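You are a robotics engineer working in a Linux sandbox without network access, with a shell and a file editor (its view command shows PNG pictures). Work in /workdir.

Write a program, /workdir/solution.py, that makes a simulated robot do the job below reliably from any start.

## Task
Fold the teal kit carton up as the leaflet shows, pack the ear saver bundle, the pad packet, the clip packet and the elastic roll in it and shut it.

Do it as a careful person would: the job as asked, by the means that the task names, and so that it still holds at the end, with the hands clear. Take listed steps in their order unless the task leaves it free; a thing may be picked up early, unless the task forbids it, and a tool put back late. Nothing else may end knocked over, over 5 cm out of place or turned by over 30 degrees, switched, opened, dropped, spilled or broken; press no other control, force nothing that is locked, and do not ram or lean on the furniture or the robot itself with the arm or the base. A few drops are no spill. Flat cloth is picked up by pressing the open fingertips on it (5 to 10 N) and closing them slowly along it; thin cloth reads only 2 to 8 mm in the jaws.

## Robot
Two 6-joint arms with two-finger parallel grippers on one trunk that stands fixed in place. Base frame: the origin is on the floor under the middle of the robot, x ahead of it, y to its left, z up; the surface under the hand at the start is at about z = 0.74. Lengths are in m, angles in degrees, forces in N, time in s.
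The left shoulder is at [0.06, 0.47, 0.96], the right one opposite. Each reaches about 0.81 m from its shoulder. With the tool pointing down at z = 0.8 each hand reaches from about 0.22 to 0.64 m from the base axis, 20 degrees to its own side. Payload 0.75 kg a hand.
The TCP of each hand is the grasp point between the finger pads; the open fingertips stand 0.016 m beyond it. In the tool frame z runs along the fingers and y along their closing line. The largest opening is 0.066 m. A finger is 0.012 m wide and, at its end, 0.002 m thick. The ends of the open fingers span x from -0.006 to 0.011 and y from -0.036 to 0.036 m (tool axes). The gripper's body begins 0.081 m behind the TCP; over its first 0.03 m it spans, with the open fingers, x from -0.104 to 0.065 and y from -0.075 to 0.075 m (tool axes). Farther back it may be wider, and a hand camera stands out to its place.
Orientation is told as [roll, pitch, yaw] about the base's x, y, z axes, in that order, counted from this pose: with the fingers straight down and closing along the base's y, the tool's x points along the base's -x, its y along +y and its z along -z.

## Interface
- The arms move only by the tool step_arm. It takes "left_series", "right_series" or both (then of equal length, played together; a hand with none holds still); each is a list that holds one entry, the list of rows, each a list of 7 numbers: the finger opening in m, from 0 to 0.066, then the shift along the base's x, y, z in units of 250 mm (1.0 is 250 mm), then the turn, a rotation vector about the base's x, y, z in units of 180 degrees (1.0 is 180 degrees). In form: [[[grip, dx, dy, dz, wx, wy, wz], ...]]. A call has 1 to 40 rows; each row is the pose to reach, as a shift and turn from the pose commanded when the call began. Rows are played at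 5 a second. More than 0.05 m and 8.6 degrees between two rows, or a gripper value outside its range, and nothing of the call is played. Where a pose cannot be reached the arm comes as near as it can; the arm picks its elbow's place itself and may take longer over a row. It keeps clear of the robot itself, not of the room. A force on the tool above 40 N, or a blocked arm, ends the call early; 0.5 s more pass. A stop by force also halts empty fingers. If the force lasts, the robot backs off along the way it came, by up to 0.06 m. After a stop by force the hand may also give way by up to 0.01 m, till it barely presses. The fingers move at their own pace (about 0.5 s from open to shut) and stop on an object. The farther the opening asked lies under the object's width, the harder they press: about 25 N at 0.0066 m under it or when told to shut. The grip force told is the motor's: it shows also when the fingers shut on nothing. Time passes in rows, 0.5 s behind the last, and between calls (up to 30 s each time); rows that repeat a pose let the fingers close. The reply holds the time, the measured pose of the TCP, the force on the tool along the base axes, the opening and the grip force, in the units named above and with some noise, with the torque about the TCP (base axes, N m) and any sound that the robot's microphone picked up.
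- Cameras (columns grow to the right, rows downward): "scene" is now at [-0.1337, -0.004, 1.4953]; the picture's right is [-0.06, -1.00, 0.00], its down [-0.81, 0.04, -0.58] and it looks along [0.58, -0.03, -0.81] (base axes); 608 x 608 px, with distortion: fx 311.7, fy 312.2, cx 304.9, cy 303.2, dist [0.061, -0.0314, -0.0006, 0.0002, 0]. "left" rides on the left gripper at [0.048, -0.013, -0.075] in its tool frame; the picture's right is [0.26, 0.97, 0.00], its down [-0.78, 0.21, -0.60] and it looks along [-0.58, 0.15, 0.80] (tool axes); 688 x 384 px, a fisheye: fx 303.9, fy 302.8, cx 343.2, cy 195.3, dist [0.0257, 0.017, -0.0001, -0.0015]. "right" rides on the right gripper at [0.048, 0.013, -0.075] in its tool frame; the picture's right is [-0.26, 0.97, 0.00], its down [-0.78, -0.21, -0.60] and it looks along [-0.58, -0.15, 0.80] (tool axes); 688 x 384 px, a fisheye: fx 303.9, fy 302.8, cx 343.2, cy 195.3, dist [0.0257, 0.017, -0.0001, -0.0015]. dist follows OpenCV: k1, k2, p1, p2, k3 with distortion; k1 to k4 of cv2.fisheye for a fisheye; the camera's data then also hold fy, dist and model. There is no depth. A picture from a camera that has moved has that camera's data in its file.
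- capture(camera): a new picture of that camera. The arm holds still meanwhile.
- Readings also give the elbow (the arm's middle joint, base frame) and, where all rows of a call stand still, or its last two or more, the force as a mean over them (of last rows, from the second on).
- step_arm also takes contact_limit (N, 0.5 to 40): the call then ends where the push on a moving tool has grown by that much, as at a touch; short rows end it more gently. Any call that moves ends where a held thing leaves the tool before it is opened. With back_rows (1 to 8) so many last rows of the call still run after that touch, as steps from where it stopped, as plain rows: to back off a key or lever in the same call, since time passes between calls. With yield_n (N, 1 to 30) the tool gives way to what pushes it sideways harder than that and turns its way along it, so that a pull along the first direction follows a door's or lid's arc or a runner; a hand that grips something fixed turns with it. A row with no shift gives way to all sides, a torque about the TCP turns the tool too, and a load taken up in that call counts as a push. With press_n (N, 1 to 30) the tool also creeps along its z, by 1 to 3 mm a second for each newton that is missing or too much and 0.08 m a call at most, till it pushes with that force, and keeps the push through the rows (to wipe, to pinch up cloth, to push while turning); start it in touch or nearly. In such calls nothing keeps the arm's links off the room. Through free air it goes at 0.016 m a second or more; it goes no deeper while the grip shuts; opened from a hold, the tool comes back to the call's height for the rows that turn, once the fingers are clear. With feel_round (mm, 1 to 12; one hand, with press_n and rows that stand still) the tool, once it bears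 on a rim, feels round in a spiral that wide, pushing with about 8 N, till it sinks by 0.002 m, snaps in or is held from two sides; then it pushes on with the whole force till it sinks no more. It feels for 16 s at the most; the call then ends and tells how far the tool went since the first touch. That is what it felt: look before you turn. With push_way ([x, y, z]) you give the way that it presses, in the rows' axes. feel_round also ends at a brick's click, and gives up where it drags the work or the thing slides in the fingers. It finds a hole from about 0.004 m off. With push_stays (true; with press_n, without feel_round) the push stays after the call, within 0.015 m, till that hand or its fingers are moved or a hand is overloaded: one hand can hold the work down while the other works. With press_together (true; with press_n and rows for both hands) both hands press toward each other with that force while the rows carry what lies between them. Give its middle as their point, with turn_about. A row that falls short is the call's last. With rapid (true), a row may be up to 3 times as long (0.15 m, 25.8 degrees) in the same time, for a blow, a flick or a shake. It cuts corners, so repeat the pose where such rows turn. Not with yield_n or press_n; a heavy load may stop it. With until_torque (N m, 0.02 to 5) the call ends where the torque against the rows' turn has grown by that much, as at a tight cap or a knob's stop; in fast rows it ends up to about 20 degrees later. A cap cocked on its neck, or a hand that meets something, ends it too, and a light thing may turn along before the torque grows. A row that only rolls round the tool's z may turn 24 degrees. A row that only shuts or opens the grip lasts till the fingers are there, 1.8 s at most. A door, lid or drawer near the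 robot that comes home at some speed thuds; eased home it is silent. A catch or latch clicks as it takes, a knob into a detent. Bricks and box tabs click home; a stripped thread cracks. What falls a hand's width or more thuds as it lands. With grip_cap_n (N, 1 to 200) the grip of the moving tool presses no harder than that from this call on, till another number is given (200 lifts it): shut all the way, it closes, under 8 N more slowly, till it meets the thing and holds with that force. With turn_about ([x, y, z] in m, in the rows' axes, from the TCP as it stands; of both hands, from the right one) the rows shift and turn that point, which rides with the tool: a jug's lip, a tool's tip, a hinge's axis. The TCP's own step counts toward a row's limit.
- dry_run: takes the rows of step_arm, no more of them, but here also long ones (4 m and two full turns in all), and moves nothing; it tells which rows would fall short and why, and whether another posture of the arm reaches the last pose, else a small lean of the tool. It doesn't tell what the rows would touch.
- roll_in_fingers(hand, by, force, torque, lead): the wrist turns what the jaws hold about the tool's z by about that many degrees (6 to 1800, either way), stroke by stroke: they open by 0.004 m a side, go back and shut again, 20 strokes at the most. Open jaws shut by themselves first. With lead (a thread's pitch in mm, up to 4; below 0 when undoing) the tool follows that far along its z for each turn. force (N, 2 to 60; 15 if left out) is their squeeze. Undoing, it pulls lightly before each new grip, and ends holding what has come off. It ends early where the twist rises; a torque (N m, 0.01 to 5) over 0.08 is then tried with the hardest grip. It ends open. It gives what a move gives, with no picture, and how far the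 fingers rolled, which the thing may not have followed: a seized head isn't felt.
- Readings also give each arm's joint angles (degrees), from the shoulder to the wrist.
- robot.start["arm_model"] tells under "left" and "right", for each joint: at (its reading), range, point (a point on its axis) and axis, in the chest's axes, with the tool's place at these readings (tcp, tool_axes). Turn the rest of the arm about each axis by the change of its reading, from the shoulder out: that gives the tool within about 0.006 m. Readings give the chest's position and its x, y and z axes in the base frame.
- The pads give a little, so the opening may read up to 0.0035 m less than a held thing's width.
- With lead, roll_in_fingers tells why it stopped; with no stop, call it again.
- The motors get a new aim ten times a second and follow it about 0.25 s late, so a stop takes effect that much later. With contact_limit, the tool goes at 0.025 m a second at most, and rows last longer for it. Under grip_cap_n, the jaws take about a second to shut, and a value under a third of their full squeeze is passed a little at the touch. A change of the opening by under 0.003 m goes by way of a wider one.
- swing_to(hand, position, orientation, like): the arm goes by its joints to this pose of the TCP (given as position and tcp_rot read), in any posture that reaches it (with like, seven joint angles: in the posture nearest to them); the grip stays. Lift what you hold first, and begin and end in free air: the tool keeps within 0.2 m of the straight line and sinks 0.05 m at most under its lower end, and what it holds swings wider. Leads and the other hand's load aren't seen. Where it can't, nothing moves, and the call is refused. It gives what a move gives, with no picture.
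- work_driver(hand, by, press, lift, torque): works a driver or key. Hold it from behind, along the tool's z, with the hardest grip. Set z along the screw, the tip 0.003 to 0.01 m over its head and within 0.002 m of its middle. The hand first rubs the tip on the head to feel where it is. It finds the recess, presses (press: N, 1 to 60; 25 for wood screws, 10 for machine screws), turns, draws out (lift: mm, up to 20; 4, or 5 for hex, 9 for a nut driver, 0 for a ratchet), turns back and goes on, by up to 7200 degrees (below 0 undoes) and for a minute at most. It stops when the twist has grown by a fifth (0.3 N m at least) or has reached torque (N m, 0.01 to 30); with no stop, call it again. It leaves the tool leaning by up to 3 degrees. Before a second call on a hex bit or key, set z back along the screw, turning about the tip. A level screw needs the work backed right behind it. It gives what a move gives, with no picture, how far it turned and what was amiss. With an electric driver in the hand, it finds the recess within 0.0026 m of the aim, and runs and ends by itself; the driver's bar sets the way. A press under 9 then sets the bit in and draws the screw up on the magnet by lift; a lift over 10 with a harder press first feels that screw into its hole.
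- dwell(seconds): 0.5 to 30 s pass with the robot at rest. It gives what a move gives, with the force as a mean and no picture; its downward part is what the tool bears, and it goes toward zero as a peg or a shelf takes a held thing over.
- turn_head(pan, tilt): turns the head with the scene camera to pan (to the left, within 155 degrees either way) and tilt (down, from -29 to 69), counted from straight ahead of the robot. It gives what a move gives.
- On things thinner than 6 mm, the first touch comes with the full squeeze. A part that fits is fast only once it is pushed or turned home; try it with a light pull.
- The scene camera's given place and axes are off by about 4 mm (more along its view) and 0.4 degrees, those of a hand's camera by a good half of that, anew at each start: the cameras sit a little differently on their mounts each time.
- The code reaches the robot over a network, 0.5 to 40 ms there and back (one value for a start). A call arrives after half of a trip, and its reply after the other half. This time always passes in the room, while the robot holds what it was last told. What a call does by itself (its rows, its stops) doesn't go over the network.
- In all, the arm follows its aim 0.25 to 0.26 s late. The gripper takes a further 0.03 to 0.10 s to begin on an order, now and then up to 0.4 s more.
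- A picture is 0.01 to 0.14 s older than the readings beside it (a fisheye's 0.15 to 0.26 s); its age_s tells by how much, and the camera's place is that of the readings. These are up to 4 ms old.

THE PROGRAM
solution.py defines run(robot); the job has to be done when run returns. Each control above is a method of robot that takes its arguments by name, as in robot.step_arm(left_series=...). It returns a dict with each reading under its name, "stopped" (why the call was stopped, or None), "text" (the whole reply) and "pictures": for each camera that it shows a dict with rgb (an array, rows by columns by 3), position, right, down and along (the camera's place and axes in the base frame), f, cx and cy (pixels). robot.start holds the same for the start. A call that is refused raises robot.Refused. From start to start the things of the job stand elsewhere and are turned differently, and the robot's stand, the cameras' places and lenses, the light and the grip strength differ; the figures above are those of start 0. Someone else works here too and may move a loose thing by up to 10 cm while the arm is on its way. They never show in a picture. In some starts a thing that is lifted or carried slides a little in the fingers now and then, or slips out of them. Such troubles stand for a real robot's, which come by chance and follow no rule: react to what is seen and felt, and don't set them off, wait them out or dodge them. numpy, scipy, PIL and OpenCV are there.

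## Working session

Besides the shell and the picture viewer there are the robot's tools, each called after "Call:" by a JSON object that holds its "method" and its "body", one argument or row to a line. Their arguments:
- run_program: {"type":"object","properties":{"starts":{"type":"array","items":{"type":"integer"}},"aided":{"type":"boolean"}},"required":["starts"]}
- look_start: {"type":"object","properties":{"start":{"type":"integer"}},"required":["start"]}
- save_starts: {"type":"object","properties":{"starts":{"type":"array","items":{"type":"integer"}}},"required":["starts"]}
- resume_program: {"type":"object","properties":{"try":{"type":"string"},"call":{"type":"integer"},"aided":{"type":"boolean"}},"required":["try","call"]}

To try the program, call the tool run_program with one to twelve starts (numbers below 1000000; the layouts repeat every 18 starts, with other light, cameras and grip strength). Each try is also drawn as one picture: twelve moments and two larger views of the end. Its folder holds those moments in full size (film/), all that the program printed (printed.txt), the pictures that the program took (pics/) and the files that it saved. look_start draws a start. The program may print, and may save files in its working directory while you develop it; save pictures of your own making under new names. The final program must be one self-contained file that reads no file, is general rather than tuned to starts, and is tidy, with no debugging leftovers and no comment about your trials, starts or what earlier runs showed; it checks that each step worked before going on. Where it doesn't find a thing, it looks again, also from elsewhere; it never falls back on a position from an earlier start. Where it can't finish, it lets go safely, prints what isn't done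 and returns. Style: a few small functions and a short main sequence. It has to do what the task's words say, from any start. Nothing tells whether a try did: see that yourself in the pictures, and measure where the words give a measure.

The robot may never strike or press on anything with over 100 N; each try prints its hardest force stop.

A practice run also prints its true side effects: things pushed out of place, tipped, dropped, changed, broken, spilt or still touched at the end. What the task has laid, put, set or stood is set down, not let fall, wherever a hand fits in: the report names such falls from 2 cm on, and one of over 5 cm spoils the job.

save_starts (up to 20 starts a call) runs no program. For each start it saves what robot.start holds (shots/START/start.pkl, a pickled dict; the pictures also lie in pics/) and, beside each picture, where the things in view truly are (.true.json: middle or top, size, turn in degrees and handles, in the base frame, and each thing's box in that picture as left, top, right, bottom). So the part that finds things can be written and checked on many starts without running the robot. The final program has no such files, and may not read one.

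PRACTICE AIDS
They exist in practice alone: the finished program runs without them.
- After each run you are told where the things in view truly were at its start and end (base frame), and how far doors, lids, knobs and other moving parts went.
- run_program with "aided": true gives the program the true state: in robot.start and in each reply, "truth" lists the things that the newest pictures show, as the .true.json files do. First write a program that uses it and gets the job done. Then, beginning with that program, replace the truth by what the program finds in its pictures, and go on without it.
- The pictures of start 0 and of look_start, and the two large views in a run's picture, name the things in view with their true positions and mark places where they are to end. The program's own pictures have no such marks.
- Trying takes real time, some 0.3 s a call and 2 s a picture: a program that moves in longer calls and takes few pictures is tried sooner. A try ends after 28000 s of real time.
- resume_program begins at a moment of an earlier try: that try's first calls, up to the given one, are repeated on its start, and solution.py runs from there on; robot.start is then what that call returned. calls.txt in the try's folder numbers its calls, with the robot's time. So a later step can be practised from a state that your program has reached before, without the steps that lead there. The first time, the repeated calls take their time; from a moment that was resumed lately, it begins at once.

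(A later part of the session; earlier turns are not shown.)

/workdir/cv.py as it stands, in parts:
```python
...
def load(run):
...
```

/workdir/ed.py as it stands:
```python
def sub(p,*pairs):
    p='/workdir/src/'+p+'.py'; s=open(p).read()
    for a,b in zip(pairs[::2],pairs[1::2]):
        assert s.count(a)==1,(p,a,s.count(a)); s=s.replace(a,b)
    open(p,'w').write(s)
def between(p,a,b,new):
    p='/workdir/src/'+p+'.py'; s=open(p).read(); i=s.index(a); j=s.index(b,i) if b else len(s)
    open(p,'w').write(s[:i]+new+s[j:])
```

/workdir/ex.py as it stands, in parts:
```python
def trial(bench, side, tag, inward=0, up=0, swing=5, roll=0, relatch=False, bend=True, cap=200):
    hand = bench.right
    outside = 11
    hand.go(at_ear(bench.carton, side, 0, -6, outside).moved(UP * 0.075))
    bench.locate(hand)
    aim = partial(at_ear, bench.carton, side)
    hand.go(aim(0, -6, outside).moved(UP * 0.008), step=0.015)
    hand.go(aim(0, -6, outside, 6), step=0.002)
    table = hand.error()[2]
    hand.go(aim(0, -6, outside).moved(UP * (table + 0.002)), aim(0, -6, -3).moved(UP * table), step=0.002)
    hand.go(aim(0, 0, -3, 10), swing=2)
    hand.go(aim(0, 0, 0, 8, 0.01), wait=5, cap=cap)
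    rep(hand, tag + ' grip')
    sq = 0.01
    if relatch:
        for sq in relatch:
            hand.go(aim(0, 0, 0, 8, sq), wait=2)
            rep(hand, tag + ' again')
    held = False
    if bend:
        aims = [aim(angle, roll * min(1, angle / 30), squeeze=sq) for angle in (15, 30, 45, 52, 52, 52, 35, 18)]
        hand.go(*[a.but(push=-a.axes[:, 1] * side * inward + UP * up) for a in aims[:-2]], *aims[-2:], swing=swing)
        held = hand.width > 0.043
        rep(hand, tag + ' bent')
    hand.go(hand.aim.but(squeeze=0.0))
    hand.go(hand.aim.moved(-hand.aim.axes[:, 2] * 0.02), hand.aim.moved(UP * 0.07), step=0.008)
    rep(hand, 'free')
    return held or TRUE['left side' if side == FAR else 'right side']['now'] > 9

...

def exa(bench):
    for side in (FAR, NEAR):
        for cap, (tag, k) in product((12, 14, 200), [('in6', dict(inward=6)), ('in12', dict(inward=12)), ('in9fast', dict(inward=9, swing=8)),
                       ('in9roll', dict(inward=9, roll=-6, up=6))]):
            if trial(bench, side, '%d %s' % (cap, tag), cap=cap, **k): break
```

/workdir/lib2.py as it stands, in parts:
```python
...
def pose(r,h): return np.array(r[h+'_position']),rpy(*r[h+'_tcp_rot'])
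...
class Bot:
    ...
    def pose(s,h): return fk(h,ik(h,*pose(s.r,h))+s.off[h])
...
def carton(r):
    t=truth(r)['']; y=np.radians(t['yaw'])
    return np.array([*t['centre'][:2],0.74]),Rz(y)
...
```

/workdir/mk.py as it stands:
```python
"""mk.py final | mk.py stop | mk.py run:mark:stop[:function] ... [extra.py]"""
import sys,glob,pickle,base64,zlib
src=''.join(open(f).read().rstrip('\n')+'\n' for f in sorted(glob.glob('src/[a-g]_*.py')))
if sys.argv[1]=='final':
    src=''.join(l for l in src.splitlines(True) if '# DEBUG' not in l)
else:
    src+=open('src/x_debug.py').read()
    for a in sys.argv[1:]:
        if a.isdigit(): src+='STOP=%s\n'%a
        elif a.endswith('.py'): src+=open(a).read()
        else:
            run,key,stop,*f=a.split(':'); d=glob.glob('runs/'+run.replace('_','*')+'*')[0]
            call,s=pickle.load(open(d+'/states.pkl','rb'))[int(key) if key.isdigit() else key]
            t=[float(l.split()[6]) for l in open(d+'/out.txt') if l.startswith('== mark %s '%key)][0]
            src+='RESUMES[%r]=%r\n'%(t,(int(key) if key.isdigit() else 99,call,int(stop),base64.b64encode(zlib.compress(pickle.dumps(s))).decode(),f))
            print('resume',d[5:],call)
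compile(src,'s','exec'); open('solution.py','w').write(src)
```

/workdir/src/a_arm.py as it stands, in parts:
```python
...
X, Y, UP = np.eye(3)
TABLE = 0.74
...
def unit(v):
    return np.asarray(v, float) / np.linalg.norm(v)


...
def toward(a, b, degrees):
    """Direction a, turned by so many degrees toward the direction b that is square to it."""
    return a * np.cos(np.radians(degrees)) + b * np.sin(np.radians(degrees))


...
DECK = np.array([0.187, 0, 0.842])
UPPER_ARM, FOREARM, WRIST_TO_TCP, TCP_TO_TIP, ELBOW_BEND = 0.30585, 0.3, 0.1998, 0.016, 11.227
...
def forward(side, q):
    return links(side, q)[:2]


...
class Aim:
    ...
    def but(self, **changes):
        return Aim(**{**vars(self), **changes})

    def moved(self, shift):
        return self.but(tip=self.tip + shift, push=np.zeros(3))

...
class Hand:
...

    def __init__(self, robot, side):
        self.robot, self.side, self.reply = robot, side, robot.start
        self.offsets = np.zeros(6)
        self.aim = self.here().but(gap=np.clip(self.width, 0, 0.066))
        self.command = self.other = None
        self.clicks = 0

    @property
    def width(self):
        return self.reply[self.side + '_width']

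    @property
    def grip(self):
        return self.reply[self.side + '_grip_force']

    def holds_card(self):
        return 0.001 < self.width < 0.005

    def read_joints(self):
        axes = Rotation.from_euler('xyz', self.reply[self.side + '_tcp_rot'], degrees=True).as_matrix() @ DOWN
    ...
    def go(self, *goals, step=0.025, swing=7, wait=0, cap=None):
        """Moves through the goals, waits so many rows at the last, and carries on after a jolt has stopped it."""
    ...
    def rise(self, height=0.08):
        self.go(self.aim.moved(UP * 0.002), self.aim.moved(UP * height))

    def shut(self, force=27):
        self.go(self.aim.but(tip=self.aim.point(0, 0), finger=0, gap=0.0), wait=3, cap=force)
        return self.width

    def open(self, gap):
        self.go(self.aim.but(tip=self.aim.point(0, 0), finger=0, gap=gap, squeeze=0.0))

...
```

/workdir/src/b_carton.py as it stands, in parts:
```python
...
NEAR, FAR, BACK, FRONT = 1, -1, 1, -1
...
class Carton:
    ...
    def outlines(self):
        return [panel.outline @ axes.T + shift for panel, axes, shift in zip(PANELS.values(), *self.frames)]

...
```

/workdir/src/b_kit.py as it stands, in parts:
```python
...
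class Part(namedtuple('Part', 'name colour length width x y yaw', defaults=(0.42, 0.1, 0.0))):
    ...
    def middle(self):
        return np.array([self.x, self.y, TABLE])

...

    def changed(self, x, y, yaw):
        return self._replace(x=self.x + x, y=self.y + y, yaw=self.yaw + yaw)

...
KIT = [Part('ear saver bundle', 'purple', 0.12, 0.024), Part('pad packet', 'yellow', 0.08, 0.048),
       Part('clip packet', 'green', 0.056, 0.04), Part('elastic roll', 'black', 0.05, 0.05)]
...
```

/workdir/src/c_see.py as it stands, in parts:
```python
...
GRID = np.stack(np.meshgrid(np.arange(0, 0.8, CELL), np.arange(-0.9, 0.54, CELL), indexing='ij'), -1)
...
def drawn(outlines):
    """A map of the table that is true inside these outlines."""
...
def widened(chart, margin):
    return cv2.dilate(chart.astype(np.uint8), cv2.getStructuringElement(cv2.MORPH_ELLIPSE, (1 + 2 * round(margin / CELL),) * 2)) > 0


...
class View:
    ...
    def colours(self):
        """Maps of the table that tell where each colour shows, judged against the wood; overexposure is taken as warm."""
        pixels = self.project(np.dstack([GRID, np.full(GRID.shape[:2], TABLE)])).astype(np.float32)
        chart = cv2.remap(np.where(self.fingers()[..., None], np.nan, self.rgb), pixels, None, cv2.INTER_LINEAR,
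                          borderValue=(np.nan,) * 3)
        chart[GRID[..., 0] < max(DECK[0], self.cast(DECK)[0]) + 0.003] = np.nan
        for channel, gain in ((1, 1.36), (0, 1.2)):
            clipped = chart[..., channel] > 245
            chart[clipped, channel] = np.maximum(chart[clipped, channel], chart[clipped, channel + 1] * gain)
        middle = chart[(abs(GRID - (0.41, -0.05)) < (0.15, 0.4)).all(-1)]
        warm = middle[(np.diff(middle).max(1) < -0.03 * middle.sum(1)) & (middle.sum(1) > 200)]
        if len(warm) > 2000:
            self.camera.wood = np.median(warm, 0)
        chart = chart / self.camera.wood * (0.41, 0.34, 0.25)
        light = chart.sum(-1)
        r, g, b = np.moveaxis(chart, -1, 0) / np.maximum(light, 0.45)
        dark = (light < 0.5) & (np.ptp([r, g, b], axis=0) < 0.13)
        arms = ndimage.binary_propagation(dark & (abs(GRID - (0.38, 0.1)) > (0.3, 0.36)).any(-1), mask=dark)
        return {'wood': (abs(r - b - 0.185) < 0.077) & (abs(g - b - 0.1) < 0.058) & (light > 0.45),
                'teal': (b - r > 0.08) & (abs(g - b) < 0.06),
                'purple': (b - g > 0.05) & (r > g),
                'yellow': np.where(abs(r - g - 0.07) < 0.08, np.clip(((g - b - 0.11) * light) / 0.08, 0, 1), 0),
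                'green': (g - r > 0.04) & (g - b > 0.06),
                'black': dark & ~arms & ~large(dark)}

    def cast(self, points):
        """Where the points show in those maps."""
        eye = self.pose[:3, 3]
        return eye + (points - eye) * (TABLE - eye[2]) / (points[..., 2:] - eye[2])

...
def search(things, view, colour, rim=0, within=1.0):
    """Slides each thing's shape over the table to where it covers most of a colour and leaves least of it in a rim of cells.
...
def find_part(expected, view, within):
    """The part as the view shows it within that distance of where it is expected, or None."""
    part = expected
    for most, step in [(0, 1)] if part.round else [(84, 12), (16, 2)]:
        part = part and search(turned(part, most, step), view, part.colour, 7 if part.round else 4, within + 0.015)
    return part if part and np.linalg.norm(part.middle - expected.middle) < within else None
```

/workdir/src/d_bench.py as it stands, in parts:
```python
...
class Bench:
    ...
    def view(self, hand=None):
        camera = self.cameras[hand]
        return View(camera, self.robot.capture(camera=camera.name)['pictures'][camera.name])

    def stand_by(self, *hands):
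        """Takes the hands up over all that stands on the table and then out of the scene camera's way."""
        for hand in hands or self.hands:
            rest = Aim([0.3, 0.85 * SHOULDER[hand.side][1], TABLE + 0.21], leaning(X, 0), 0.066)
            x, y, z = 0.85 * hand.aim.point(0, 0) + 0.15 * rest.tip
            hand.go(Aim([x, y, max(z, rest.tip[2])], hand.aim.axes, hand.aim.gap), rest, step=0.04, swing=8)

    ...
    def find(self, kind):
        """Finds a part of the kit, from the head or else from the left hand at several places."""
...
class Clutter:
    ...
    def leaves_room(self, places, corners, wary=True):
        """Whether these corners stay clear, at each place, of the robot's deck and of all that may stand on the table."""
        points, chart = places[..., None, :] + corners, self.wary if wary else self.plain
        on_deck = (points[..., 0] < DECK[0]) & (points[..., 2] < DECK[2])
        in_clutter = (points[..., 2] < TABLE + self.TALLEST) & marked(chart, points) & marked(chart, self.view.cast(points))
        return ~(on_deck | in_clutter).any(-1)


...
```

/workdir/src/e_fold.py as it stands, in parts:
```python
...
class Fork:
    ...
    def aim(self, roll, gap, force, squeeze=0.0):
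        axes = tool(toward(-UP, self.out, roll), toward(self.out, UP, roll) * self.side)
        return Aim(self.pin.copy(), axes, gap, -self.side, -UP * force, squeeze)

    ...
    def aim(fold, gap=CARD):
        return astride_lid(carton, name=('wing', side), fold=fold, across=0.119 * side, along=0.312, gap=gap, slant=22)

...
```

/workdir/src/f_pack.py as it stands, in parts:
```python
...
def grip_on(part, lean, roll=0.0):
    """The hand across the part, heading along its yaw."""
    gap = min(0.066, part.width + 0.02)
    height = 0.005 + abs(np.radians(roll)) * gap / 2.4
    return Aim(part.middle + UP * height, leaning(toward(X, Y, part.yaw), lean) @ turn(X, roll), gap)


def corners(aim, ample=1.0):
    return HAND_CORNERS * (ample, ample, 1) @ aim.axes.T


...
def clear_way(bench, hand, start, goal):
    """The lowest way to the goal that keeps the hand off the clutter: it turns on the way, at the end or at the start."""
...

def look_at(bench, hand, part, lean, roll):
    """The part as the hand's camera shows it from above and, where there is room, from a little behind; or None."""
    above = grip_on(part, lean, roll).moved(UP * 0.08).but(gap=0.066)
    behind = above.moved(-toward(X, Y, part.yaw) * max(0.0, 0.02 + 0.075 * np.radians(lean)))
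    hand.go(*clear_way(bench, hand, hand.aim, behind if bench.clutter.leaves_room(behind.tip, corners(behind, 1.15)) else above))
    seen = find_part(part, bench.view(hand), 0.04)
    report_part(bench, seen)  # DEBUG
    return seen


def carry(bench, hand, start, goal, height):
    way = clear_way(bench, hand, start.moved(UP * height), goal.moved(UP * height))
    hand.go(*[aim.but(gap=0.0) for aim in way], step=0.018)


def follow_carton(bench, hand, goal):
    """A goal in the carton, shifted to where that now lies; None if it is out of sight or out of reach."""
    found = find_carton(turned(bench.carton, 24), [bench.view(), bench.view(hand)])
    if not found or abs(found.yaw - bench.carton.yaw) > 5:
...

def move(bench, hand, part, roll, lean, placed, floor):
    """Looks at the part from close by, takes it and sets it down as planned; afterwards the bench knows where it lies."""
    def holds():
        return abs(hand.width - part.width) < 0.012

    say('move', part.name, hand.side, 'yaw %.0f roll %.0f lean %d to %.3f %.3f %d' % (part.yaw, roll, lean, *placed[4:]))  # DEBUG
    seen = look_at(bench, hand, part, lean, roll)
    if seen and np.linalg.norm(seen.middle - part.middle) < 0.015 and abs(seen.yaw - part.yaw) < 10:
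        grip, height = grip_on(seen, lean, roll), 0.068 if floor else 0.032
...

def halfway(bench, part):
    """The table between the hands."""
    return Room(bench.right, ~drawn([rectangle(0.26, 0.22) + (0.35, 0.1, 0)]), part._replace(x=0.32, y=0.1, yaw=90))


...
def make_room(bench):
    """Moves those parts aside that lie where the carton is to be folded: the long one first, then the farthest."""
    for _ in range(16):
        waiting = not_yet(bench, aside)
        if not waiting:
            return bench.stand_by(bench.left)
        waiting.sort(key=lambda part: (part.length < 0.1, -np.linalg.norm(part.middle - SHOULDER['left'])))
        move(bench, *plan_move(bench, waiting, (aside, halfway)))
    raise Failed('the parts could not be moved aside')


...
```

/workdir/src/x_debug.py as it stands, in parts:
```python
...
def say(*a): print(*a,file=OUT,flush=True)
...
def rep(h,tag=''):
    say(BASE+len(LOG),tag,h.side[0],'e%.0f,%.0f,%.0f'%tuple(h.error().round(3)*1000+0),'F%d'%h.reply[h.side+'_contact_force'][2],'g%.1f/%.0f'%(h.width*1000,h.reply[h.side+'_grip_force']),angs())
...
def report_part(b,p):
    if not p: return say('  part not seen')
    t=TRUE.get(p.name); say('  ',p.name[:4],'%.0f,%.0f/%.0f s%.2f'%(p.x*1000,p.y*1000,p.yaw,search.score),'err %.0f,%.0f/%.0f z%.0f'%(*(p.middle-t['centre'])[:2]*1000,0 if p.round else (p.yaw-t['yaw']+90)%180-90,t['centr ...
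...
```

```bash
cd /workdir; cut -c1-110 runs/117_start368/out.txt | head -50; echo; sed -n '/mark 9/,/mark 10/p' runs/117_start347/out.txt | cut -c1-120
```

```text
cal [0.9 2.  2.2 1.3 1.6 5.9 1.9 3.  3.5 2.6 2.4 2.5 1.5] [ 2.3 -0.4 -0.4 -6.4  1.4  0.2] [ 1.   0.3 -0.1 -4.3
cal [0.7 2.  2.2 1.3 1.4 6.  1.9 3.3 3.4 2.5 2.5 1.7 1.5] [ 2.3 -0.4 -0.4 -6.4  1.4  0.2] [ 1.   0.2 -0.1 -4.3
== mark 1 call 33 t 52.4 C487,-317,741/185/0
   ear  330,23/70 s0.36 err 4,-3/1 z10
   pad  440,160/68 s0.46 err 5,-3/2 z11
   clip 600,45/-50 s0.39 err 9,-2/-3 z11
   elas 512,32/0 s0.50 err 6,-3/0 z10
== mark 2 call 39 t 54.5 
move ear saver bundle left yaw 250 roll 0 lean 0 to 0.355 0.210 -90
   ear  327,23/250 s0.46 err 1,-3/1 z10
44 at part l e0,1,0 F-1 g44.0/0 
46 carried l e-1,0,-3 F-3 g23.2/14 
   ear  355,210/-90 s0.41 err 1,-2/1 z10
move clip packet left yaw -50 roll 0 lean 30 to 0.570 0.110 -90
   clip 595,43/-46 s0.52 err 4,-4/1 z11
56 at part l e1,0,3 F-1 g59.6/0 
57 carried l e0,0,3 F0 g0.0/5 
  part not seen
   clip 607,-35/-48 s0.43 err 8,-4/-2 z11
move clip packet right yaw 42 roll 0 lean 40 to 0.320 0.100 90
  part not seen
   clip 607,-35/42 s0.45 err 8,-4/88 z11
move clip packet right yaw 42 roll 0 lean 40 to 0.320 0.100 90
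  part not seen
   clip 607,-35/42 s0.44 err 8,-4/88 z11
move clip packet right yaw 42 roll 0 lean 40 to 0.320 0.100 90
  part not seen
   clip 607,-35/42 s0.44 err 8,-4/88 z11
move clip packet right yaw 42 roll 0 lean 40 to 0.320 0.100 90
  part not seen
   clip 607,-35/42 s0.44 err 8,-4/88 z11
move clip packet right yaw 42 roll 0 lean 40 to 0.320 0.100 90
  part not seen
   clip 607,-35/42 s0.44 err 8,-4/88 z11
move clip packet right yaw 42 roll 0 lean 40 to 0.320 0.100 90
  part not seen
   clip 607,-35/42 s0.45 err 8,-4/88 z11
move clip packet right yaw 42 roll 0 lean 40 to 0.320 0.100 90
  part not seen
   clip 607,-35/42 s0.44 err 8,-4/88 z11
move clip packet right yaw 42 roll 0 lean 40 to 0.320 0.100 90
  part not seen
   clip 607,-35/42 s0.44 err 8,-4/88 z11
move clip packet right yaw 42 roll 0 lean 40 to 0.320 0.100 90
  part not seen
   clip 607,-35/42 s0.44 err 8,-4/88 z11
move clip packet right yaw 42 roll 0 lean 40 to 0.320 0.100 90
  part not seen
   clip 607,-35/42 s0.44 err 8,-4/88 z11
move clip packet right yaw 42 roll 0 lean 40 to 0.320 0.100 90

== mark 9 call 363 t 734.6 
move ear saver bundle left yaw -90 roll 0 lean 12 to 0.380 0.032 0
   ear  395,207/-90 s0.35 err -2,5/2 z10
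369 at part l e1,1,0 F-1 g43.9/0 
371 carried l e1,0,4 F0 g23.1/16 
  follow [-0.002  0.001  0.   ]
  part not seen
   ear  322,15/-154 s0.28 err 1,-14/26 z42
385 see 376,-15/179.7 err 2,6/0.7 rfe=81(90) lfe=83(90)
move ear saver bundle left yaw 26 roll 0 lean 12 to 0.378 0.035 0
  part not seen
   ear  328,37/-2 s0.26 err 6,8/-2 z42
393 see 377,-15/179.5 err 3,6/0.5 rfe=81(90) lfe=83(90)
move ear saver bundle left yaw -2 roll 0 lean 12 to 0.378 0.035 0
   ear  320,40/-6 s0.35 err -2,11/-6 z42
398 at part l e-1,0,0 F0 g44.3/0 bw=18 C373,-12,741/177/0
400 carried l e-1,0,1 F-3 g18.5/16 
  follow [-0.     0.008  0.   ]
   ear  385,46/4 s0.45 err 5,8/0 z13
411 see 378,-7/177.6 err 5,5/0.6 rfe=81(90) lfe=83(90)
move pad packet left yaw -58 roll 0 lean 12 to 0.417 -0.028 -90
   pad  560,155/-60 s0.41 err 1,10/0 z11
416 at part l e-1,-1,0 F-1 g65.9/0 
418 carried l e3,-1,8 F4 g46.4/15 
  follow [-0.002  0.     0.   ]
   pad  418,-30/-90 s0.52 err 4,3/1 z14
428 see 376,-6/177.9 err 3,6/0.9 rfe=81(90) lfe=83(90)
move clip packet left yaw 300 roll -8 lean 12 to 0.333 -0.058 -90
   clip 480,160/296 s0.49 err -1,9/-2 z11
433 at part l e-1,0,1 F-1 g60.1/0 
435 carried l e2,0,8 F0 g40.1/15 
  follow [ 0.    -0.002  0.   ]
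   clip 333,-65/-90 s0.52 err 3,1/0 z14
445 see 376,-7/178.0 err 3,5/1.0 rfe=81(90) lfe=83(90)
move elastic roll left yaw -50 roll 0 lean 12 to 0.338 -0.003 -90
   elas 330,172/-50 s0.62 err -1,4/0 z10
450 at part l e-1,-1,0 F-1 g65.9/0 
452 carried l e1,0,5 F0 g49.1/16 
  follow [-0. -0.  0.]
   elas 340,-5/-90 s0.66 err 4,1/0 z13
462 see 376,-7/177.9 err 3,5/0.9 rfe=81(90) lfe=83(90)
== mark 10 call 463 t 870.5 
```

```bash
cd /workdir; python3 cv.py 117_start368 64 ; cp pics/a.png pics/b.png; python3 cv.py 117_start347 366 373 378; python3 -c "
import cv2,numpy as np
a=np.vstack([cv2.imread('pics/b.png'),cv2.imread('pics/a.png')]); cv2.imwrite('pics/a.png',cv2.resize(a,None,fx=.75,fy=.75,interpolation=cv2.INTER_AREA))"
```

```text
(no output)
```

View /workdir/pics/a.png

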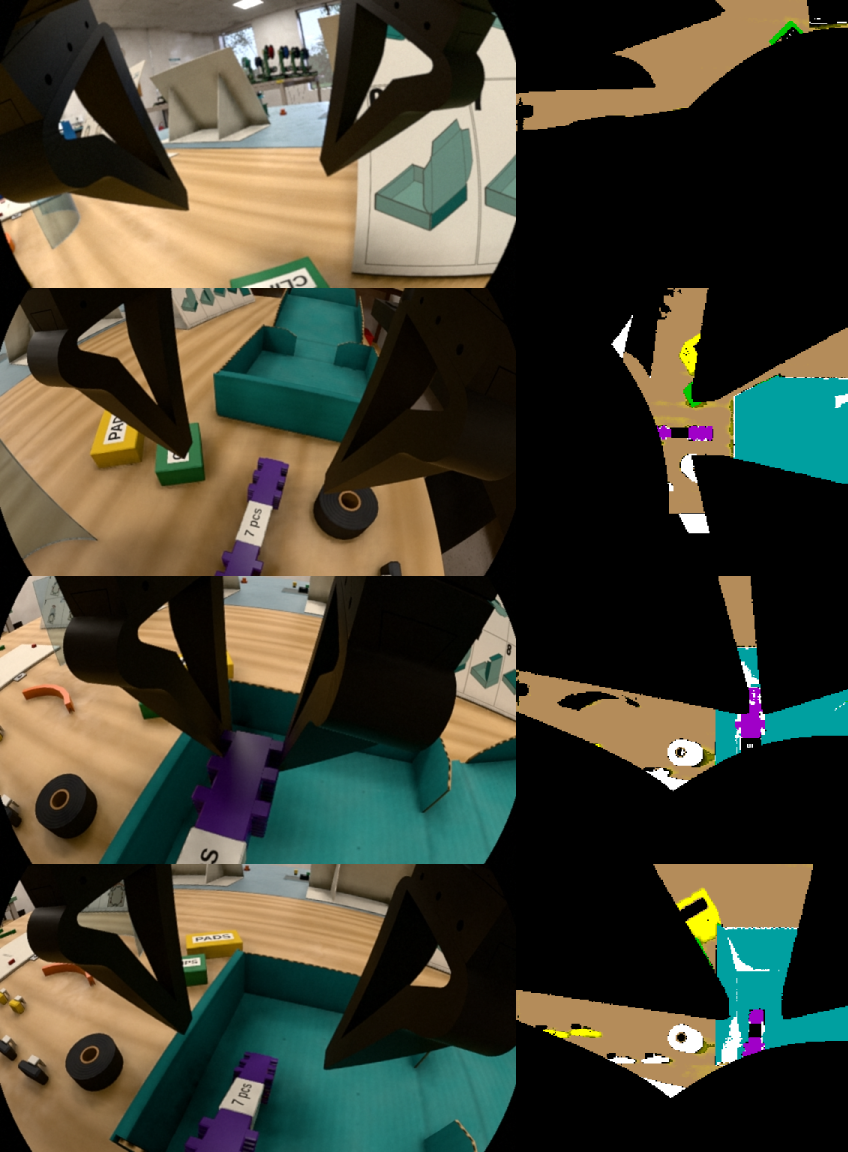

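```bash
cd /workdir; cat > t.py <<'EOF'
import sys; sys.argv=sys.argv[:1]
exec(open('cv.py').read().split("if __name__")[0])
def one(d):
    try: V=load(d[5:])
    except Exception as e: return ''
    o=[]
    for i,v in V.items():
        if v.camera.name!='left' or v.gap>0.056 or v.gap<0.015 or i-1 not in V: continue
        tcp,ax=forward('left',v.joints+v.camera.hand.offsets); tip=tcp+ax[:,2]*TCP_TO_TIP
        ks=[k for k in KIT if k.name in v.T and np.linalg.norm(v.T[k.name]['centre']-tip)<0.07 and v.T[k.name]['centre'][2]>0.78]
        if not ks: continue
        k=ks[0]; t=v.T[k.name]; head=unit(np.cross(ax[:,1],UP)); yaw=np.degrees(np.arctan2(head[1],head[0]))
        j=max(j for j in V if j<i and V[j].camera.name=='left'); V[j].colours; v.camera.wood=V[j].camera.wood
        v.pose[2,3]-=0.068
        if abs(v.gap-k.length)<abs(v.gap-k.width): k=k._replace(length=k.width,width=k.length)
        p=find_part(k._replace(x=tip[0],y=tip[1],yaw=yaw),v,0.065)
        o.append('%s %s(%.0f)'%(k.name[:2],'%.0f/%.2f'%((p.middle-tip)@head*1000,search.score) if p else '-',(t['centre']-tip)@head*1000))
    return d[5:8]+d[-4:]+' '+'  '.join(o)
import multiprocessing as mp
print('\n'.join(mp.Pool(2).map(one,sorted(glob.glob('runs/11[347]_*')),1)))
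EOF
time python3 t.py; python3 - <<'EOF'
import pickle,numpy as np
s,L=pickle.load(open('/workdir/runs/117_start347/log.pkl','rb'))
for i in range(366,379):
    n,k,r=L[i-1]; print(i,n,r.get('left_position'),[(t['centre'],t['tilt']) for t in r.get('truth',[]) if 'saver' in t['name']])
EOF
```

```text
113t330 ea -(-3)  pa -(-6)  cl -(-6)  el -(-6)
113t331 ea -(1)  pa -(-1)  cl -(-0)  el -(0)
113t332 ea -(-2)  pa -(-6)  cl -(-8)  el -(-3)
113t333 ea -(-6)  pa -(4)  cl 8/0.37(2)  el -(3)
113t334 ea -(5)  pa -(-3)  el -(-2)
113t335 ea -(3)  pa -(-6)  cl -(-5)  el -(-4)
113t336 ea -(-5)  pa -(-5)  cl -(-6)  el -(-2)
113t337 ea -(-7)  pa -(-3)  cl -(-5)  el -(-1)
113t338 ea -(-2)  pa -(0)  cl -(-1)  cl -(-4)  el -(-1)
113t340 
113t341 ea -(-4)  pa -(-4)  cl -(-7)  el -(-4)
113t344 ea -(-6)  ea 2/0.27(-9)  pa -(-6)  cl -(-7)  el -(-5)
114t325 
114t328 ea -(1)  pa -(-1)  cl -(0)  el -(1)
114t335 ea -(2)  pa -(-6)  cl -(-7)  el -(-5)
114t340 ea -(1)  pa -(6)  cl -(3)  el -(6)
114t341 ea -(-7)  pa -(-5)  cl -(-7)  el -(-8)
114t344 ea -(-6)  pa -(-6)  cl -(-8)  el -(-5)
114t345 ea -(2)  pa -(4)  cl -(2)  el -(1)
114t347 
114t351 ea -(-5)  pa -(2)  cl -(1)  el -(5)
114t353 ea -(1)  pa -(-4)  cl -(-4)  el -(-4)
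114t357 ea -(-0)  pa -(-2)  cl -(-2)  el -(0)
114t358 ea -(-1)  pa -(6)  cl -(7)  el -(6)
117t325 ea -(-2)  pa -(0)  cl -(3)  cl -(-1)  el -(2)
117t347 ea -(-64)  ea -(8)  pa -(6)  cl -(5)  el -(4)
117t360 ea -(4)  pa -(-6)  cl -(-4)  el -(-4)
117t361 ea -(0)  pa -(-5)  cl 7/0.28(0)  el -(1)
117t362 ea -(-5)  pa -(-6)  cl -(-2)  el -(-4)
117t363 ea -(4)  pa -(4)  cl -(3)  el -(1)
117t366 ea -(-3)  pa -(-8)  cl -(-6)  cl -(-11)  el -(-6)
117t367 ea -(1)  pa -(0)  cl -(1)  el -(1)
117t368 
117t372 ea -(4)  pa -(-3)  cl -(2)  el -(0)
117t373 ea -(-2)  pa -(-6)  cl -(-4)  el -(-1)
117t374 ea -(3)  pa -(-0)  cl -(1)  el -(0)
366 dry_run None [([0.397, 0.202, 0.75], 0)]
367 step_arm [0.4001, 0.2002, 0.8416] [([0.397, 0.202, 0.75], 0)]
368 capture None [([0.397, 0.202, 0.75], 0)]
369 step_arm [0.3989, 0.2024, 0.764] [([0.397, 0.265, 0.75], 0)]
370 step_arm [0.3983, 0.2015, 0.7644] [([0.399, 0.265, 0.751], 0)]
371 step_arm [0.3726, 0.0206, 0.839] [([0.317, 0.027, 0.823], 1)]
372 capture None [([0.317, 0.027, 0.823], 1)]
373 capture None [([0.317, 0.027, 0.823], 1)]
374 step_arm [0.3703, 0.0209, 0.8365] [([0.314, 0.028, 0.821], 1)]
375 step_arm [0.3696, 0.0215, 0.7692] [([0.322, 0.029, 0.783], 30)]
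376 step_arm [0.3699, 0.0213, 0.7695] [([0.322, 0.029, 0.782], 30)]
377 step_arm [0.3704, 0.0218, 0.8262] [([0.322, 0.029, 0.782], 30)]
378 step_arm [0.3345, 0.021, 0.8421] [([0.322, 0.029, 0.782], 30)]
real	0m16.448s
user	0m18.037s
sys	0m7.943s
```

```bash
cd /workdir; python3 - <<'EOF'
s=open('t.py').read()
a=s.index("        p=find_part("); b=s.index("    return d[5:8]")
s=s[:a]+'''        p=k._replace(x=tip[0],y=tip[1],yaw=yaw)
        core=~widened(~drawn([v.cast(p.outlines()[0])]),0.008); bare=(v.colours['wood']|v.colours['teal'])&(v.colours[k.colour]<0.5)
        o.append('%s %d/%d(%.0f)'%(k.name[:2],(core&bare).sum()*100/core.sum(),(core*v.colours[k.colour]>0.5).sum()*100/core.sum(),(t['centre']-tip)@head*1000))
'''+s[b:]
open('t.py','w').write(s.replace("11[347]","11[47]"))
EOF
python3 t.py
```

```text
114t325 
114t328 ea 0/0(1)  pa 0/0(-1)  cl 0/0(0)  el 0/0(1)
114t335 ea 0/0(2)  pa 0/0(-6)  cl 0/0(-7)  el 0/0(-5)
114t340 ea 0/0(1)  pa 0/0(6)  cl 0/0(3)  el 0/0(6)
114t341 ea 0/0(-7)  pa 0/0(-5)  cl 0/0(-7)  el 0/0(-8)
114t344 ea 0/0(-6)  pa 0/0(-6)  cl 0/0(-8)  el 0/0(-5)
114t345 ea 0/0(2)  pa 0/0(4)  cl 0/0(2)  el 0/0(1)
114t347 
114t351 ea 0/0(-5)  pa 0/0(2)  cl 0/0(1)  el 0/0(5)
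114t353 ea 0/0(1)  pa 0/0(-4)  cl 0/0(-4)  el 0/0(-4)
114t357 ea 0/0(-0)  pa 0/0(-2)  cl 0/0(-2)  el 0/0(0)
114t358 ea 0/0(-1)  pa 0/0(6)  cl 0/0(7)  el 0/0(6)
117t325 ea 0/0(-2)  pa 0/0(0)  cl 0/0(3)  cl 0/0(-1)  el 0/0(2)
117t347 ea 0/0(-64)  ea 0/0(8)  pa 0/0(6)  cl 0/0(5)  el 0/0(4)
117t360 ea 0/0(4)  pa 0/0(-6)  cl 0/0(-4)  el 0/0(-4)
117t361 ea 0/0(0)  pa 0/0(-5)  cl 2/46(0)  el 0/0(1)
117t362 ea 0/0(-5)  pa 0/0(-6)  cl 0/0(-2)  el 0/0(-4)
117t363 ea 0/0(4)  pa 0/0(4)  cl 0/0(3)  el 0/0(1)
117t366 ea 0/0(-3)  pa 0/0(-8)  cl 0/0(-6)  cl 0/0(-11)  el 0/0(-6)
117t367 ea 0/0(1)  pa 0/0(0)  cl 0/0(1)  el 0/0(1)
117t368 
117t372 ea 0/0(4)  pa 0/0(-3)  cl 0/0(2)  el 0/0(0)
117t373 ea 0/0(-2)  pa 0/0(-6)  cl 0/0(-4)  el 0/0(-1)
117t374 ea 0/0(3)  pa 0/0(-0)  cl 0/0(1)  el 0/0(0)
```

```bash
cd /workdir; python3 - <<'EOF'
from ed import *
sub('c_see',"chart[GRID[..., 0] < max(DECK[0], self.cast(DECK)[0]) + 0.003] = np.nan","chart[GRID[..., 0] < (DECK if self.camera.hand else self.cast(DECK))[0] + 0.003] = np.nan")
s=open('t.py').read()
s=s.replace("        o.append('%s %d/%d(%.0f)'%(k.name[:2],","        q=find_part(p,v,0.07); o.append('%s %d/%d(%.0f)'%(k.name[:2]+(' %.0f'%((q.middle-tip)@head*1000) if q else ' -'),")
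open('t.py','w').write(s.replace("11[47]","11[347]"))
EOF
python3 t.py
```

```text
113t330 ea 12 0/49(-3)  pa 47 1/43(-6)  cl 5 0/46(-6)  el 7 0/75(-6)
113t331 ea 13 1/51(1)  pa 0 0/42(-1)  cl 5 0/51(-0)  el 2 0/76(0)
113t332 ea 8 0/48(-2)  pa 42 0/37(-6)  cl 2 0/44(-8)  el 18 0/76(-3)
113t333 ea 3 0/42(-6)  pa 5 1/44(4)  cl 8 0/47(2)  el 5 0/81(3)
113t334 ea 10 1/59(5)  pa 0 10/42(-3)  el 15 0/74(-2)
113t335 ea -0 0/37(3)  pa -0 0/39(-6)  cl 2 0/36(-5)  el 13 0/75(-4)
113t336 ea -7 0/40(-5)  pa 2 1/44(-5)  cl 3 0/47(-6)  el 23 2/81(-2)
113t337 ea 5 0/45(-7)  pa 37 0/44(-3)  cl 3 0/51(-5)  el 10 0/77(-1)
113t338 ea 8 0/40(-2)  pa 3 0/39(0)  cl 7 0/36(-1)  cl 2 0/30(-4)  el 5 0/74(-1)
113t340 
113t341 ea 7 0/43(-4)  pa 3 1/39(-4)  cl 0 0/37(-7)  el 10 0/73(-4)
113t344 ea -12 0/42(-6)  ea 2 0/41(-9)  pa 0 1/38(-6)  cl -2 0/37(-7)  el 5 0/76(-5)
114t325 
114t328 ea -12 2/48(1)  pa 5 4/39(-1)  cl 5 0/39(0)  el 15 0/79(1)
114t335 ea 0 0/35(2)  pa 5 0/38(-6)  cl 2 0/38(-7)  el 18 0/76(-5)
114t340 ea 5 0/47(1)  pa 3 1/44(6)  cl 5 0/47(3)  el 15 0/79(6)
114t341 ea 7 0/40(-7)  pa 3 0/39(-5)  cl 3 0/36(-7)  el 5 0/74(-8)
114t344 ea 2 0/38(-6)  pa -2 0/38(-6)  cl -2 0/36(-8)  el 5 0/76(-5)
114t345 ea 7 0/48(2)  pa 2 0/44(4)  cl 13 4/63(2)  el 10 1/75(1)
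114t347 
114t351 ea 3 0/47(-5)  pa 3 2/36(2)  cl 7 0/54(1)  el 2 1/78(5)
114t353 ea 10 0/51(1)  pa 5 5/41(-4)  cl 5 0/43(-4)  el 5 0/77(-4)
114t357 ea 12 0/45(-0)  pa 5 1/43(-2)  cl 3 0/47(-2)  el 13 1/74(0)
114t358 ea 12 0/46(-1)  pa 2 0/40(6)  cl 5 2/46(7)  el 7 0/75(6)
117t325 ea 5 0/47(-2)  pa 0 0/42(0)  cl 5 0/47(3)  cl 2 0/36(-1)  el 17 0/76(2)
117t347 ea -52 34/36(-64)  ea - 32/14(8)  pa 3 0/45(6)  cl 10 0/54(5)  el 7 0/76(4)
117t360 ea 5 0/46(4)  pa 2 1/37(-6)  cl 3 0/38(-4)  el 8 0/75(-4)
117t361 ea 10 0/46(0)  pa -0 4/36(-5)  cl 7 2/46(0)  el 10 1/76(1)
117t362 ea 8 0/53(-5)  pa -2 0/41(-6)  cl 7 0/47(-2)  el 2 0/77(-4)
117t363 ea 7 0/51(4)  pa 7 7/41(4)  cl 8 0/44(3)  el 5 1/77(1)
117t366 ea 10 0/59(-3)  pa 45 0/44(-8)  cl 7 0/44(-6)  cl 2 0/38(-11)  el 13 0/77(-6)
117t367 ea 8 0/52(1)  pa 0 2/38(0)  cl 3 0/45(1)  el 13 1/76(1)
117t368 
117t372 ea 3 0/50(4)  pa 7 2/41(-3)  cl 18 9/74(2)  el 12 1/77(0)
117t373 ea 13 0/47(-2)  pa -13 0/40(-6)  cl 2 0/43(-4)  el 15 0/80(-1)
117t374 ea 5 0/51(3)  pa 3 3/41(-0)  cl 7 0/44(1)  el 10 0/78(0)
```

```bash
cd /workdir; python3 - <<'EOF'
from ed import *
open('src/c_see.py','a').write('''

def lies_there(part, view):
    """Whether little of the bare table or the carton shows where the part should be."""
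    core = ~widened(~drawn([view.cast(part.outlines()[0])]), 0.008)
    return (view.colours['wood'] | view.colours['teal'])[core].mean() < 0.2
''')
between('f_pack','def look_at(','def carry(','''def look_at(bench, hand, part, lean, roll):
    """The part as the hand's camera shows it from a little behind, where there is room, or else from close above; or None."""
    grip = grip_on(part, lean, roll).but(gap=0.066)
    above = grip.moved(UP * 0.08)
    behind = above.moved(-toward(X, Y, part.yaw) * max(0.0, 0.02 + 0.075 * np.radians(lean)))
    room = bench.clutter.leaves_room(behind.tip, corners(behind, 1.15))
    hand.go(*clear_way(bench, hand, hand.aim, behind if room else above))
    seen = room and find_part(part, bench.view(hand), 0.04)
    if not seen:
        say('  close look', room)  # DEBUG
        hand.go(above, grip.moved(UP * (0.06 - lean / 1600)))
        seen = find_part(part, bench.view(hand), 0.04)
        hand.go(above)
    report_part(bench, seen)  # DEBUG
    return seen


''')
between('f_pack','def move(','def halfway(','''def holds(hand, part):
    return abs(hand.width - part.width) < 0.012


def take(bench, hand, part, grip):
    """Shuts the fingers on the part; tells whether they hold it, and the long one by its middle."""
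    hand.go(grip.moved(UP * 0.06), grip, step=0.012)
    rep(hand, 'at part')  # DEBUG
    hand.shut(16)
    return holds(hand, part) and (not part.long or lies_there(part, bench.view(hand)))


def deliver(bench, hand, placed, lean, floor):
    """Carries the held part to its place and lowers it; returns it as it lies there, or None if it slipped or was put back."""
    grip, height = hand.aim, 0.068 if floor else 0.032
    goal = grip_on(placed, lean).but(tip=placed.middle + UP * (grip.tip[2] - TABLE + floor), gap=0.0)
    carry(bench, hand, grip, goal, height)
    rep(hand, 'carried')  # DEBUG
    if holds(hand, placed) and floor:
        planned, goal = goal, follow_carton(bench, hand, goal) or grip
        carry(bench, hand, planned, goal, height)
    if not holds(hand, placed):
        return None
    hand.go(goal, step=0.01)
    return None if goal is grip else placed._replace(x=goal.tip[0], y=goal.tip[1])


def move(bench, hand, part, roll, lean, placed, floor):
    """Looks at the part from close by, takes it and sets it down as planned; afterwards the bench knows where it lies."""
    say('move', part.name, hand.side, 'yaw %.0f roll %.0f lean %d to %.3f %.3f %d' % (part.yaw, roll, lean, *placed[4:]))  # DEBUG
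    seen = look_at(bench, hand, part, lean, roll)
    if seen and np.linalg.norm(seen.middle - part.middle) < 0.015 and abs(seen.yaw - part.yaw) < 10:
        delivered = take(bench, hand, seen, grip_on(seen, lean, roll)) and deliver(bench, hand, placed, lean, floor)
        hand.open(min(0.066, max(hand.width, part.width) + 0.01))
        hand.rise(0.06)
        seen = look_at(bench, hand, delivered or seen, lean, 0.0 if delivered else roll)
    if seen:
        bench.parts[part.name] = seen
    else:
        bench.stand_by(hand)
        bench.find(part)


''')
sub('f_pack',"(part.length < 0.1, -np","(not part.long, -np")
sub('b_kit','''    def changed(self, x, y, yaw):''','''    @property
    def long(self):
        return self.length > 0.1

    def changed(self, x, y, yaw):''')
EOF
grep -E "not seen|FAILED|Trace|mismatch" runs/117_*/out.txt | cut -d: -f1,2 | sort | uniq -c; for d in runs/117_start*; do echo "$d: $(grep -E ' bent r| 83 | eased | shut l|SOUND' $d/out.txt | sed -E 's/ C[0-9].*//; s/ e-?[0-9]+,-?[0-9]+,-?[0-9]+//' | awk '{ $1=""; printf "%s |", $0}' | cut -c1-260)"; done
```

```text
      2 runs/117_start347/out.txt:  part not seen
      1 runs/117_start363/out.txt:  part not seen
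      1 runs/117_start363/out.txt:mismatch 0.020
      1 runs/117_start363/out.txt:mismatch 0.024
     15 runs/117_start368/out.txt:  part not seen
      1 runs/117_start368/out.txt:FAILED the parts could not be moved aside
runs/117_start325:  bent r F2 g46.6/18 ls=16 | bent r F-3 g46.6/19 rs=16 | 337 click, click | 83 r F11 g66.0/1 l=79 lf=129 | eased l F-1 g65.8/0 bw=88 l=84 lf=92 | shut l F0 g65.8/0 lbe=90 l=93 lf=87 |
runs/117_start347:  bent r F2 g37.4/0 ls=12 | bent r F0 g46.6/16 rs=16 rbe=2 | 307 click, click | 83 r F10 g65.9/0 bw=88 l=83 lf=125 | eased l F-2 g65.9/0 rbe=91 l=86 lf=91 | shut l F-1 g65.9/0 lbe=90 rbe=90 l=93 lf=87 |
runs/117_start360:  bent r F2 g46.2/28 lbe=-2 ls=16 | bent r F-1 g46.2/28 rs=17 | 270 click, click | 83 r F8 g66.0/0 rbe=90 bw=87 l=87 lf=122 lbe=90 | eased l F0 g65.7/0 lf=91 | shut l F-1 g65.7/0 l=94 lf=86 |
runs/117_start361:  bent r F3 g46.2/28 ls=17 lbe=-1 | bent r F3 g46.2/28 rs=16 | 309 click, click | 83 r F8 g65.9/0 bw=88 rbe=90 lbe=90 l=86 lf=120 | eased l F-4 g65.9/0 lf=91 | 83 r F-1 g65.9/0 l=94 lf=86 | eased l F-2 g65.9/0 | shut l F0 g65.9/0 |
runs/117_start362:  bent r F3 g46.5/18 ls=16 | bent r F2 g46.5/18 rs=16 | 296 click, click | 83 r F10 g66.0/1 l=85 lf=124 | eased l F-2 g65.7/0 lf=91 | shut l F-1 g65.7/0 l=94 lf=86 |
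runs/117_start363:  bent r F2 g46.2/28 ls=16 lbe=-2 | bent r F1 g46.2/33 rs=18 | 305 click, click | 83 r F7 g66.0/0 bw=87 rbe=90 lbe=90 l=87 lf=120 | eased l F0 g65.7/0 lf=91 | shut l F0 g65.7/0 l=93 lf=87 |
runs/117_start366:  bent r F3 g46.6/17 ls=16 | bent r F-2 g38.4/0 rs=5 | bent r F1 g46.3/16 rs=22 | 276 click, click | 83 r F11 g65.9/1 bw=89 l=81 lf=127 | eased l F-2 g65.8/0 bw=87 l=86 lf=91 | shut l F0 g65.8/0 lbe=90 rbe=90 l=94 lf=86 |
runs/117_start367:  bent r F2 g37.3/0 ls=13 | bent r F-4 g38.4/0 | bent r F-2 g38.4/0 | bent r F-3 g38.4/0 rs=6 | bent r F0 g46.2/17 rs=23 | 331 click, click | 83 r F6 g66.0/0 rbe=90 l=87 lf=118 bw=87 | eased l F-1 g66.0/0 lf=90 | shut l F0 g66.0/0 l=94 lf=86 |
runs/117_start368: 
runs/117_start372:  bent r F2 g46.2/28 ls=17 lbe=-2 | bent r F0 g46.2/33 rs=16 | 317 click, click | 83 r F11 g66.0/0 l=84 lf=126 | eased l F-3 g66.0/0 l=86 lf=91 | shut l F-1 g66.0/0 bw=88 l=93 lf=87 |
runs/117_start373:  bent r F1 g46.5/27 ls=17 | bent r F-3 g46.2/28 rs=17 | 324 click, click | 83 r F10 g66.1/1 bw=87 rbe=90 l=84 lf=126 | eased l F-2 g65.5/0 l=85 lf=91 | shut l F-1 g65.5/0 l=94 lf=86 |
runs/117_start374:  bent r F3 g46.4/27 ls=16 | bent r F-4 g46.4/28 rs=16 | 284 click, click | 83 r F10 g66.0/0 bw=89 l=81 lf=127 | eased l F-1 g65.8/0 bw=87 rbe=90 l=85 lf=92 | shut l F-2 g65.8/0 lbe=90 l=93 lf=87 |
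```

```bash
cd /workdir; for s in 367 366 347; do sed -n '/ edge /,/ nip /p' runs/117_start$s/out.txt | grep -v ' free ' | sed -E 's/\(right hand.*//' | cut -c1-80; echo; done; grep 'mark 3' runs/117_start36[67]/out.txt
```

```text
92 edge -1.4 r e2,0,0 F-2 g49.0/1 
94 grip r e-3,-2,-2 F7 g46.5/18 C426,-148,741/173/0
STOP 23 stopped in row 18 
99 bent r e-9,1,-5 F2 g37.3/0 ls=13 
103 see 424,-145/173.4 err 0,3/0.4 ls=14(16)
106 see 424,-147/173.4 err 0,1/0.4
109 edge -0.5 r e-2,-1,0 F0 g48.8/2 
111 grip r e1,-1,-1 F3 g46.5/17 
STOP 25 stopped in row 8 
116 bent r e12,0,0 F-4 g38.4/0 C426,-148,741/174/0
120 see 427,-147/174.5 err 1,1/0.5 rs=0(0)
123 see 427,-146/174.5 err 1,2/0.5
126 edge -0.4 r e-2,-1,0 F1 g49.5/2 
128 grip r e0,-2,-1 F7 g46.5/17 
STOP 24 stopped in row 7 
133 bent r e12,0,0 F-2 g38.4/0 C428,-147,741/175/0
137 see 429,-146/175.7 err 1,1/0.7 rs=-0(0)
140 see 429,-146/175.8 err 1,1/0.8
143 edge -0.4 r e-2,0,0 F0 g49.0/1 
145 grip r e-1,-1,-1 F5 g46.5/21 
STOP 24 stopped in row 9 
150 bent r e12,0,0 F-3 g38.4/0 rs=6 C430,-147,741/176/0
154 see 431,-145/176.7 err 1,2/0.7 rs=5(6)
157 see 431,-145/176.8 err 1,2/0.8
160 edge -0.5 r e-2,0,0 F0 g49.0/1 
162 grip r e1,-1,-1 F4 g46.2/16 
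163 bent r e7,-3,-2 F0 g46.2/17 rs=23 C433,-145,741/178/0
170 see 432,-144/177.4 err 1,2/0.4 rs=22(23)
173 nip r e0,-2,0 F12 g52.4/10 

92 edge -0.2 r e2,0,0 F-2 g48.4/1 
94 grip r e-3,-1,-1 F5 g46.6/16 C422,-140,742/177/0
95 bent r e-6,0,-2 F3 g46.6/17 ls=16 C420,-140,742/177/0
100 see 424,-146/176.4 err 3,-6/-0.6
103 edge -0.5 r e-2,-1,0 F0 g48.9/1 
105 grip r e0,-1,-1 F4 g46.6/16 C422,-140,742/178/0
STOP 24 stopped in row 8 
110 bent r e13,1,0 F-2 g38.4/0 rs=5 C424,-139,741/178/0
114 see 427,-145/177.5 err 3,-6/-0.5 rs=4(5)
117 see 427,-146/177.5 err 3,-7/-1.5
120 edge -0.6 r e-2,-1,1 F2 g48.4/0 
122 grip r e1,-2,-1 F0 g46.5/17 
123 bent r e6,-4,-2 F1 g46.3/16 rs=22 C427,-138,742/180/0
130 see 429,-144/178.5 err 3,-7/-1.5 rs=21(21)
133 nip r e-1,-2,0 F14 g54.0/10 C424,-137,741/180/0

128 edge -1.8 r e2,-1,0 F-2 g48.7/0 
130 grip r e-2,-1,-2 F2 g46.6/16 C417,-156,741/177/0
STOP 23 stopped in row 18 
135 bent r e-10,0,-5 F2 g37.4/0 ls=12 
139 see 419,-150/177.5 err 4,6/0.5 ls=13(16)
142 see 420,-151/177.5 err 5,5/0.5
145 edge -0.4 r e-3,-1,0 F0 g48.9/1 
147 grip r e0,-1,-1 F0 g46.6/16 
148 bent r e7,-3,-1 F0 g46.6/16 rs=16 rbe=2 C419,-154,741/179/0
155 see 422,-149/178.6 err 5,5/0.6 rs=16(16)
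158 nip r e-2,-3,0 F13 g56.1/10 C415,-154,741/178/0

runs/117_start366/out.txt:== mark 3 call 53 t 79.8 
runs/117_start367/out.txt:== mark 3 call 53 t 78.1 
```

```bash
cd /workdir; python3 - <<'EOF'
s=open('ex.py').read()
a=s.index("        aims = [aim(angle, roll"); b=s.index("        held = hand.width > 0.043")
s=s[:a]+'''        out = bench.carton.axes[:, 0] * side
        aims = [aim(angle, squeeze=sq).but(push=(-out * inward + UP * up) * f) for angle, f in ((4, 1), (15, 1), (30, 1), (45, 0.3), (52, 0), (52, 0), (52, 0), (35, 0), (18, 0))]
        hand.go(*aims, swing=swing)
'''+s[b:]
s=s[:s.index('def exa')]+'''def exa(bench):
    for side in (NEAR, FAR):
        for cap, (tag, k) in product((11, 14, 200), [('in16d12', dict(inward=16, up=-12)), ('in22d20', dict(inward=22, up=-20)), ('in14d0', dict(inward=14))]):
            if trial(bench, side, '%d %s' % (cap, tag), cap=cap, **k): break
'''
open('ex.py','w').write(s)
EOF
python3 mk.py 117_367:3:3:prep:exa 117_366:3:3:prep:exa ex.py
```

```text
resume 117_start367 53
resume 117_start366 53
```

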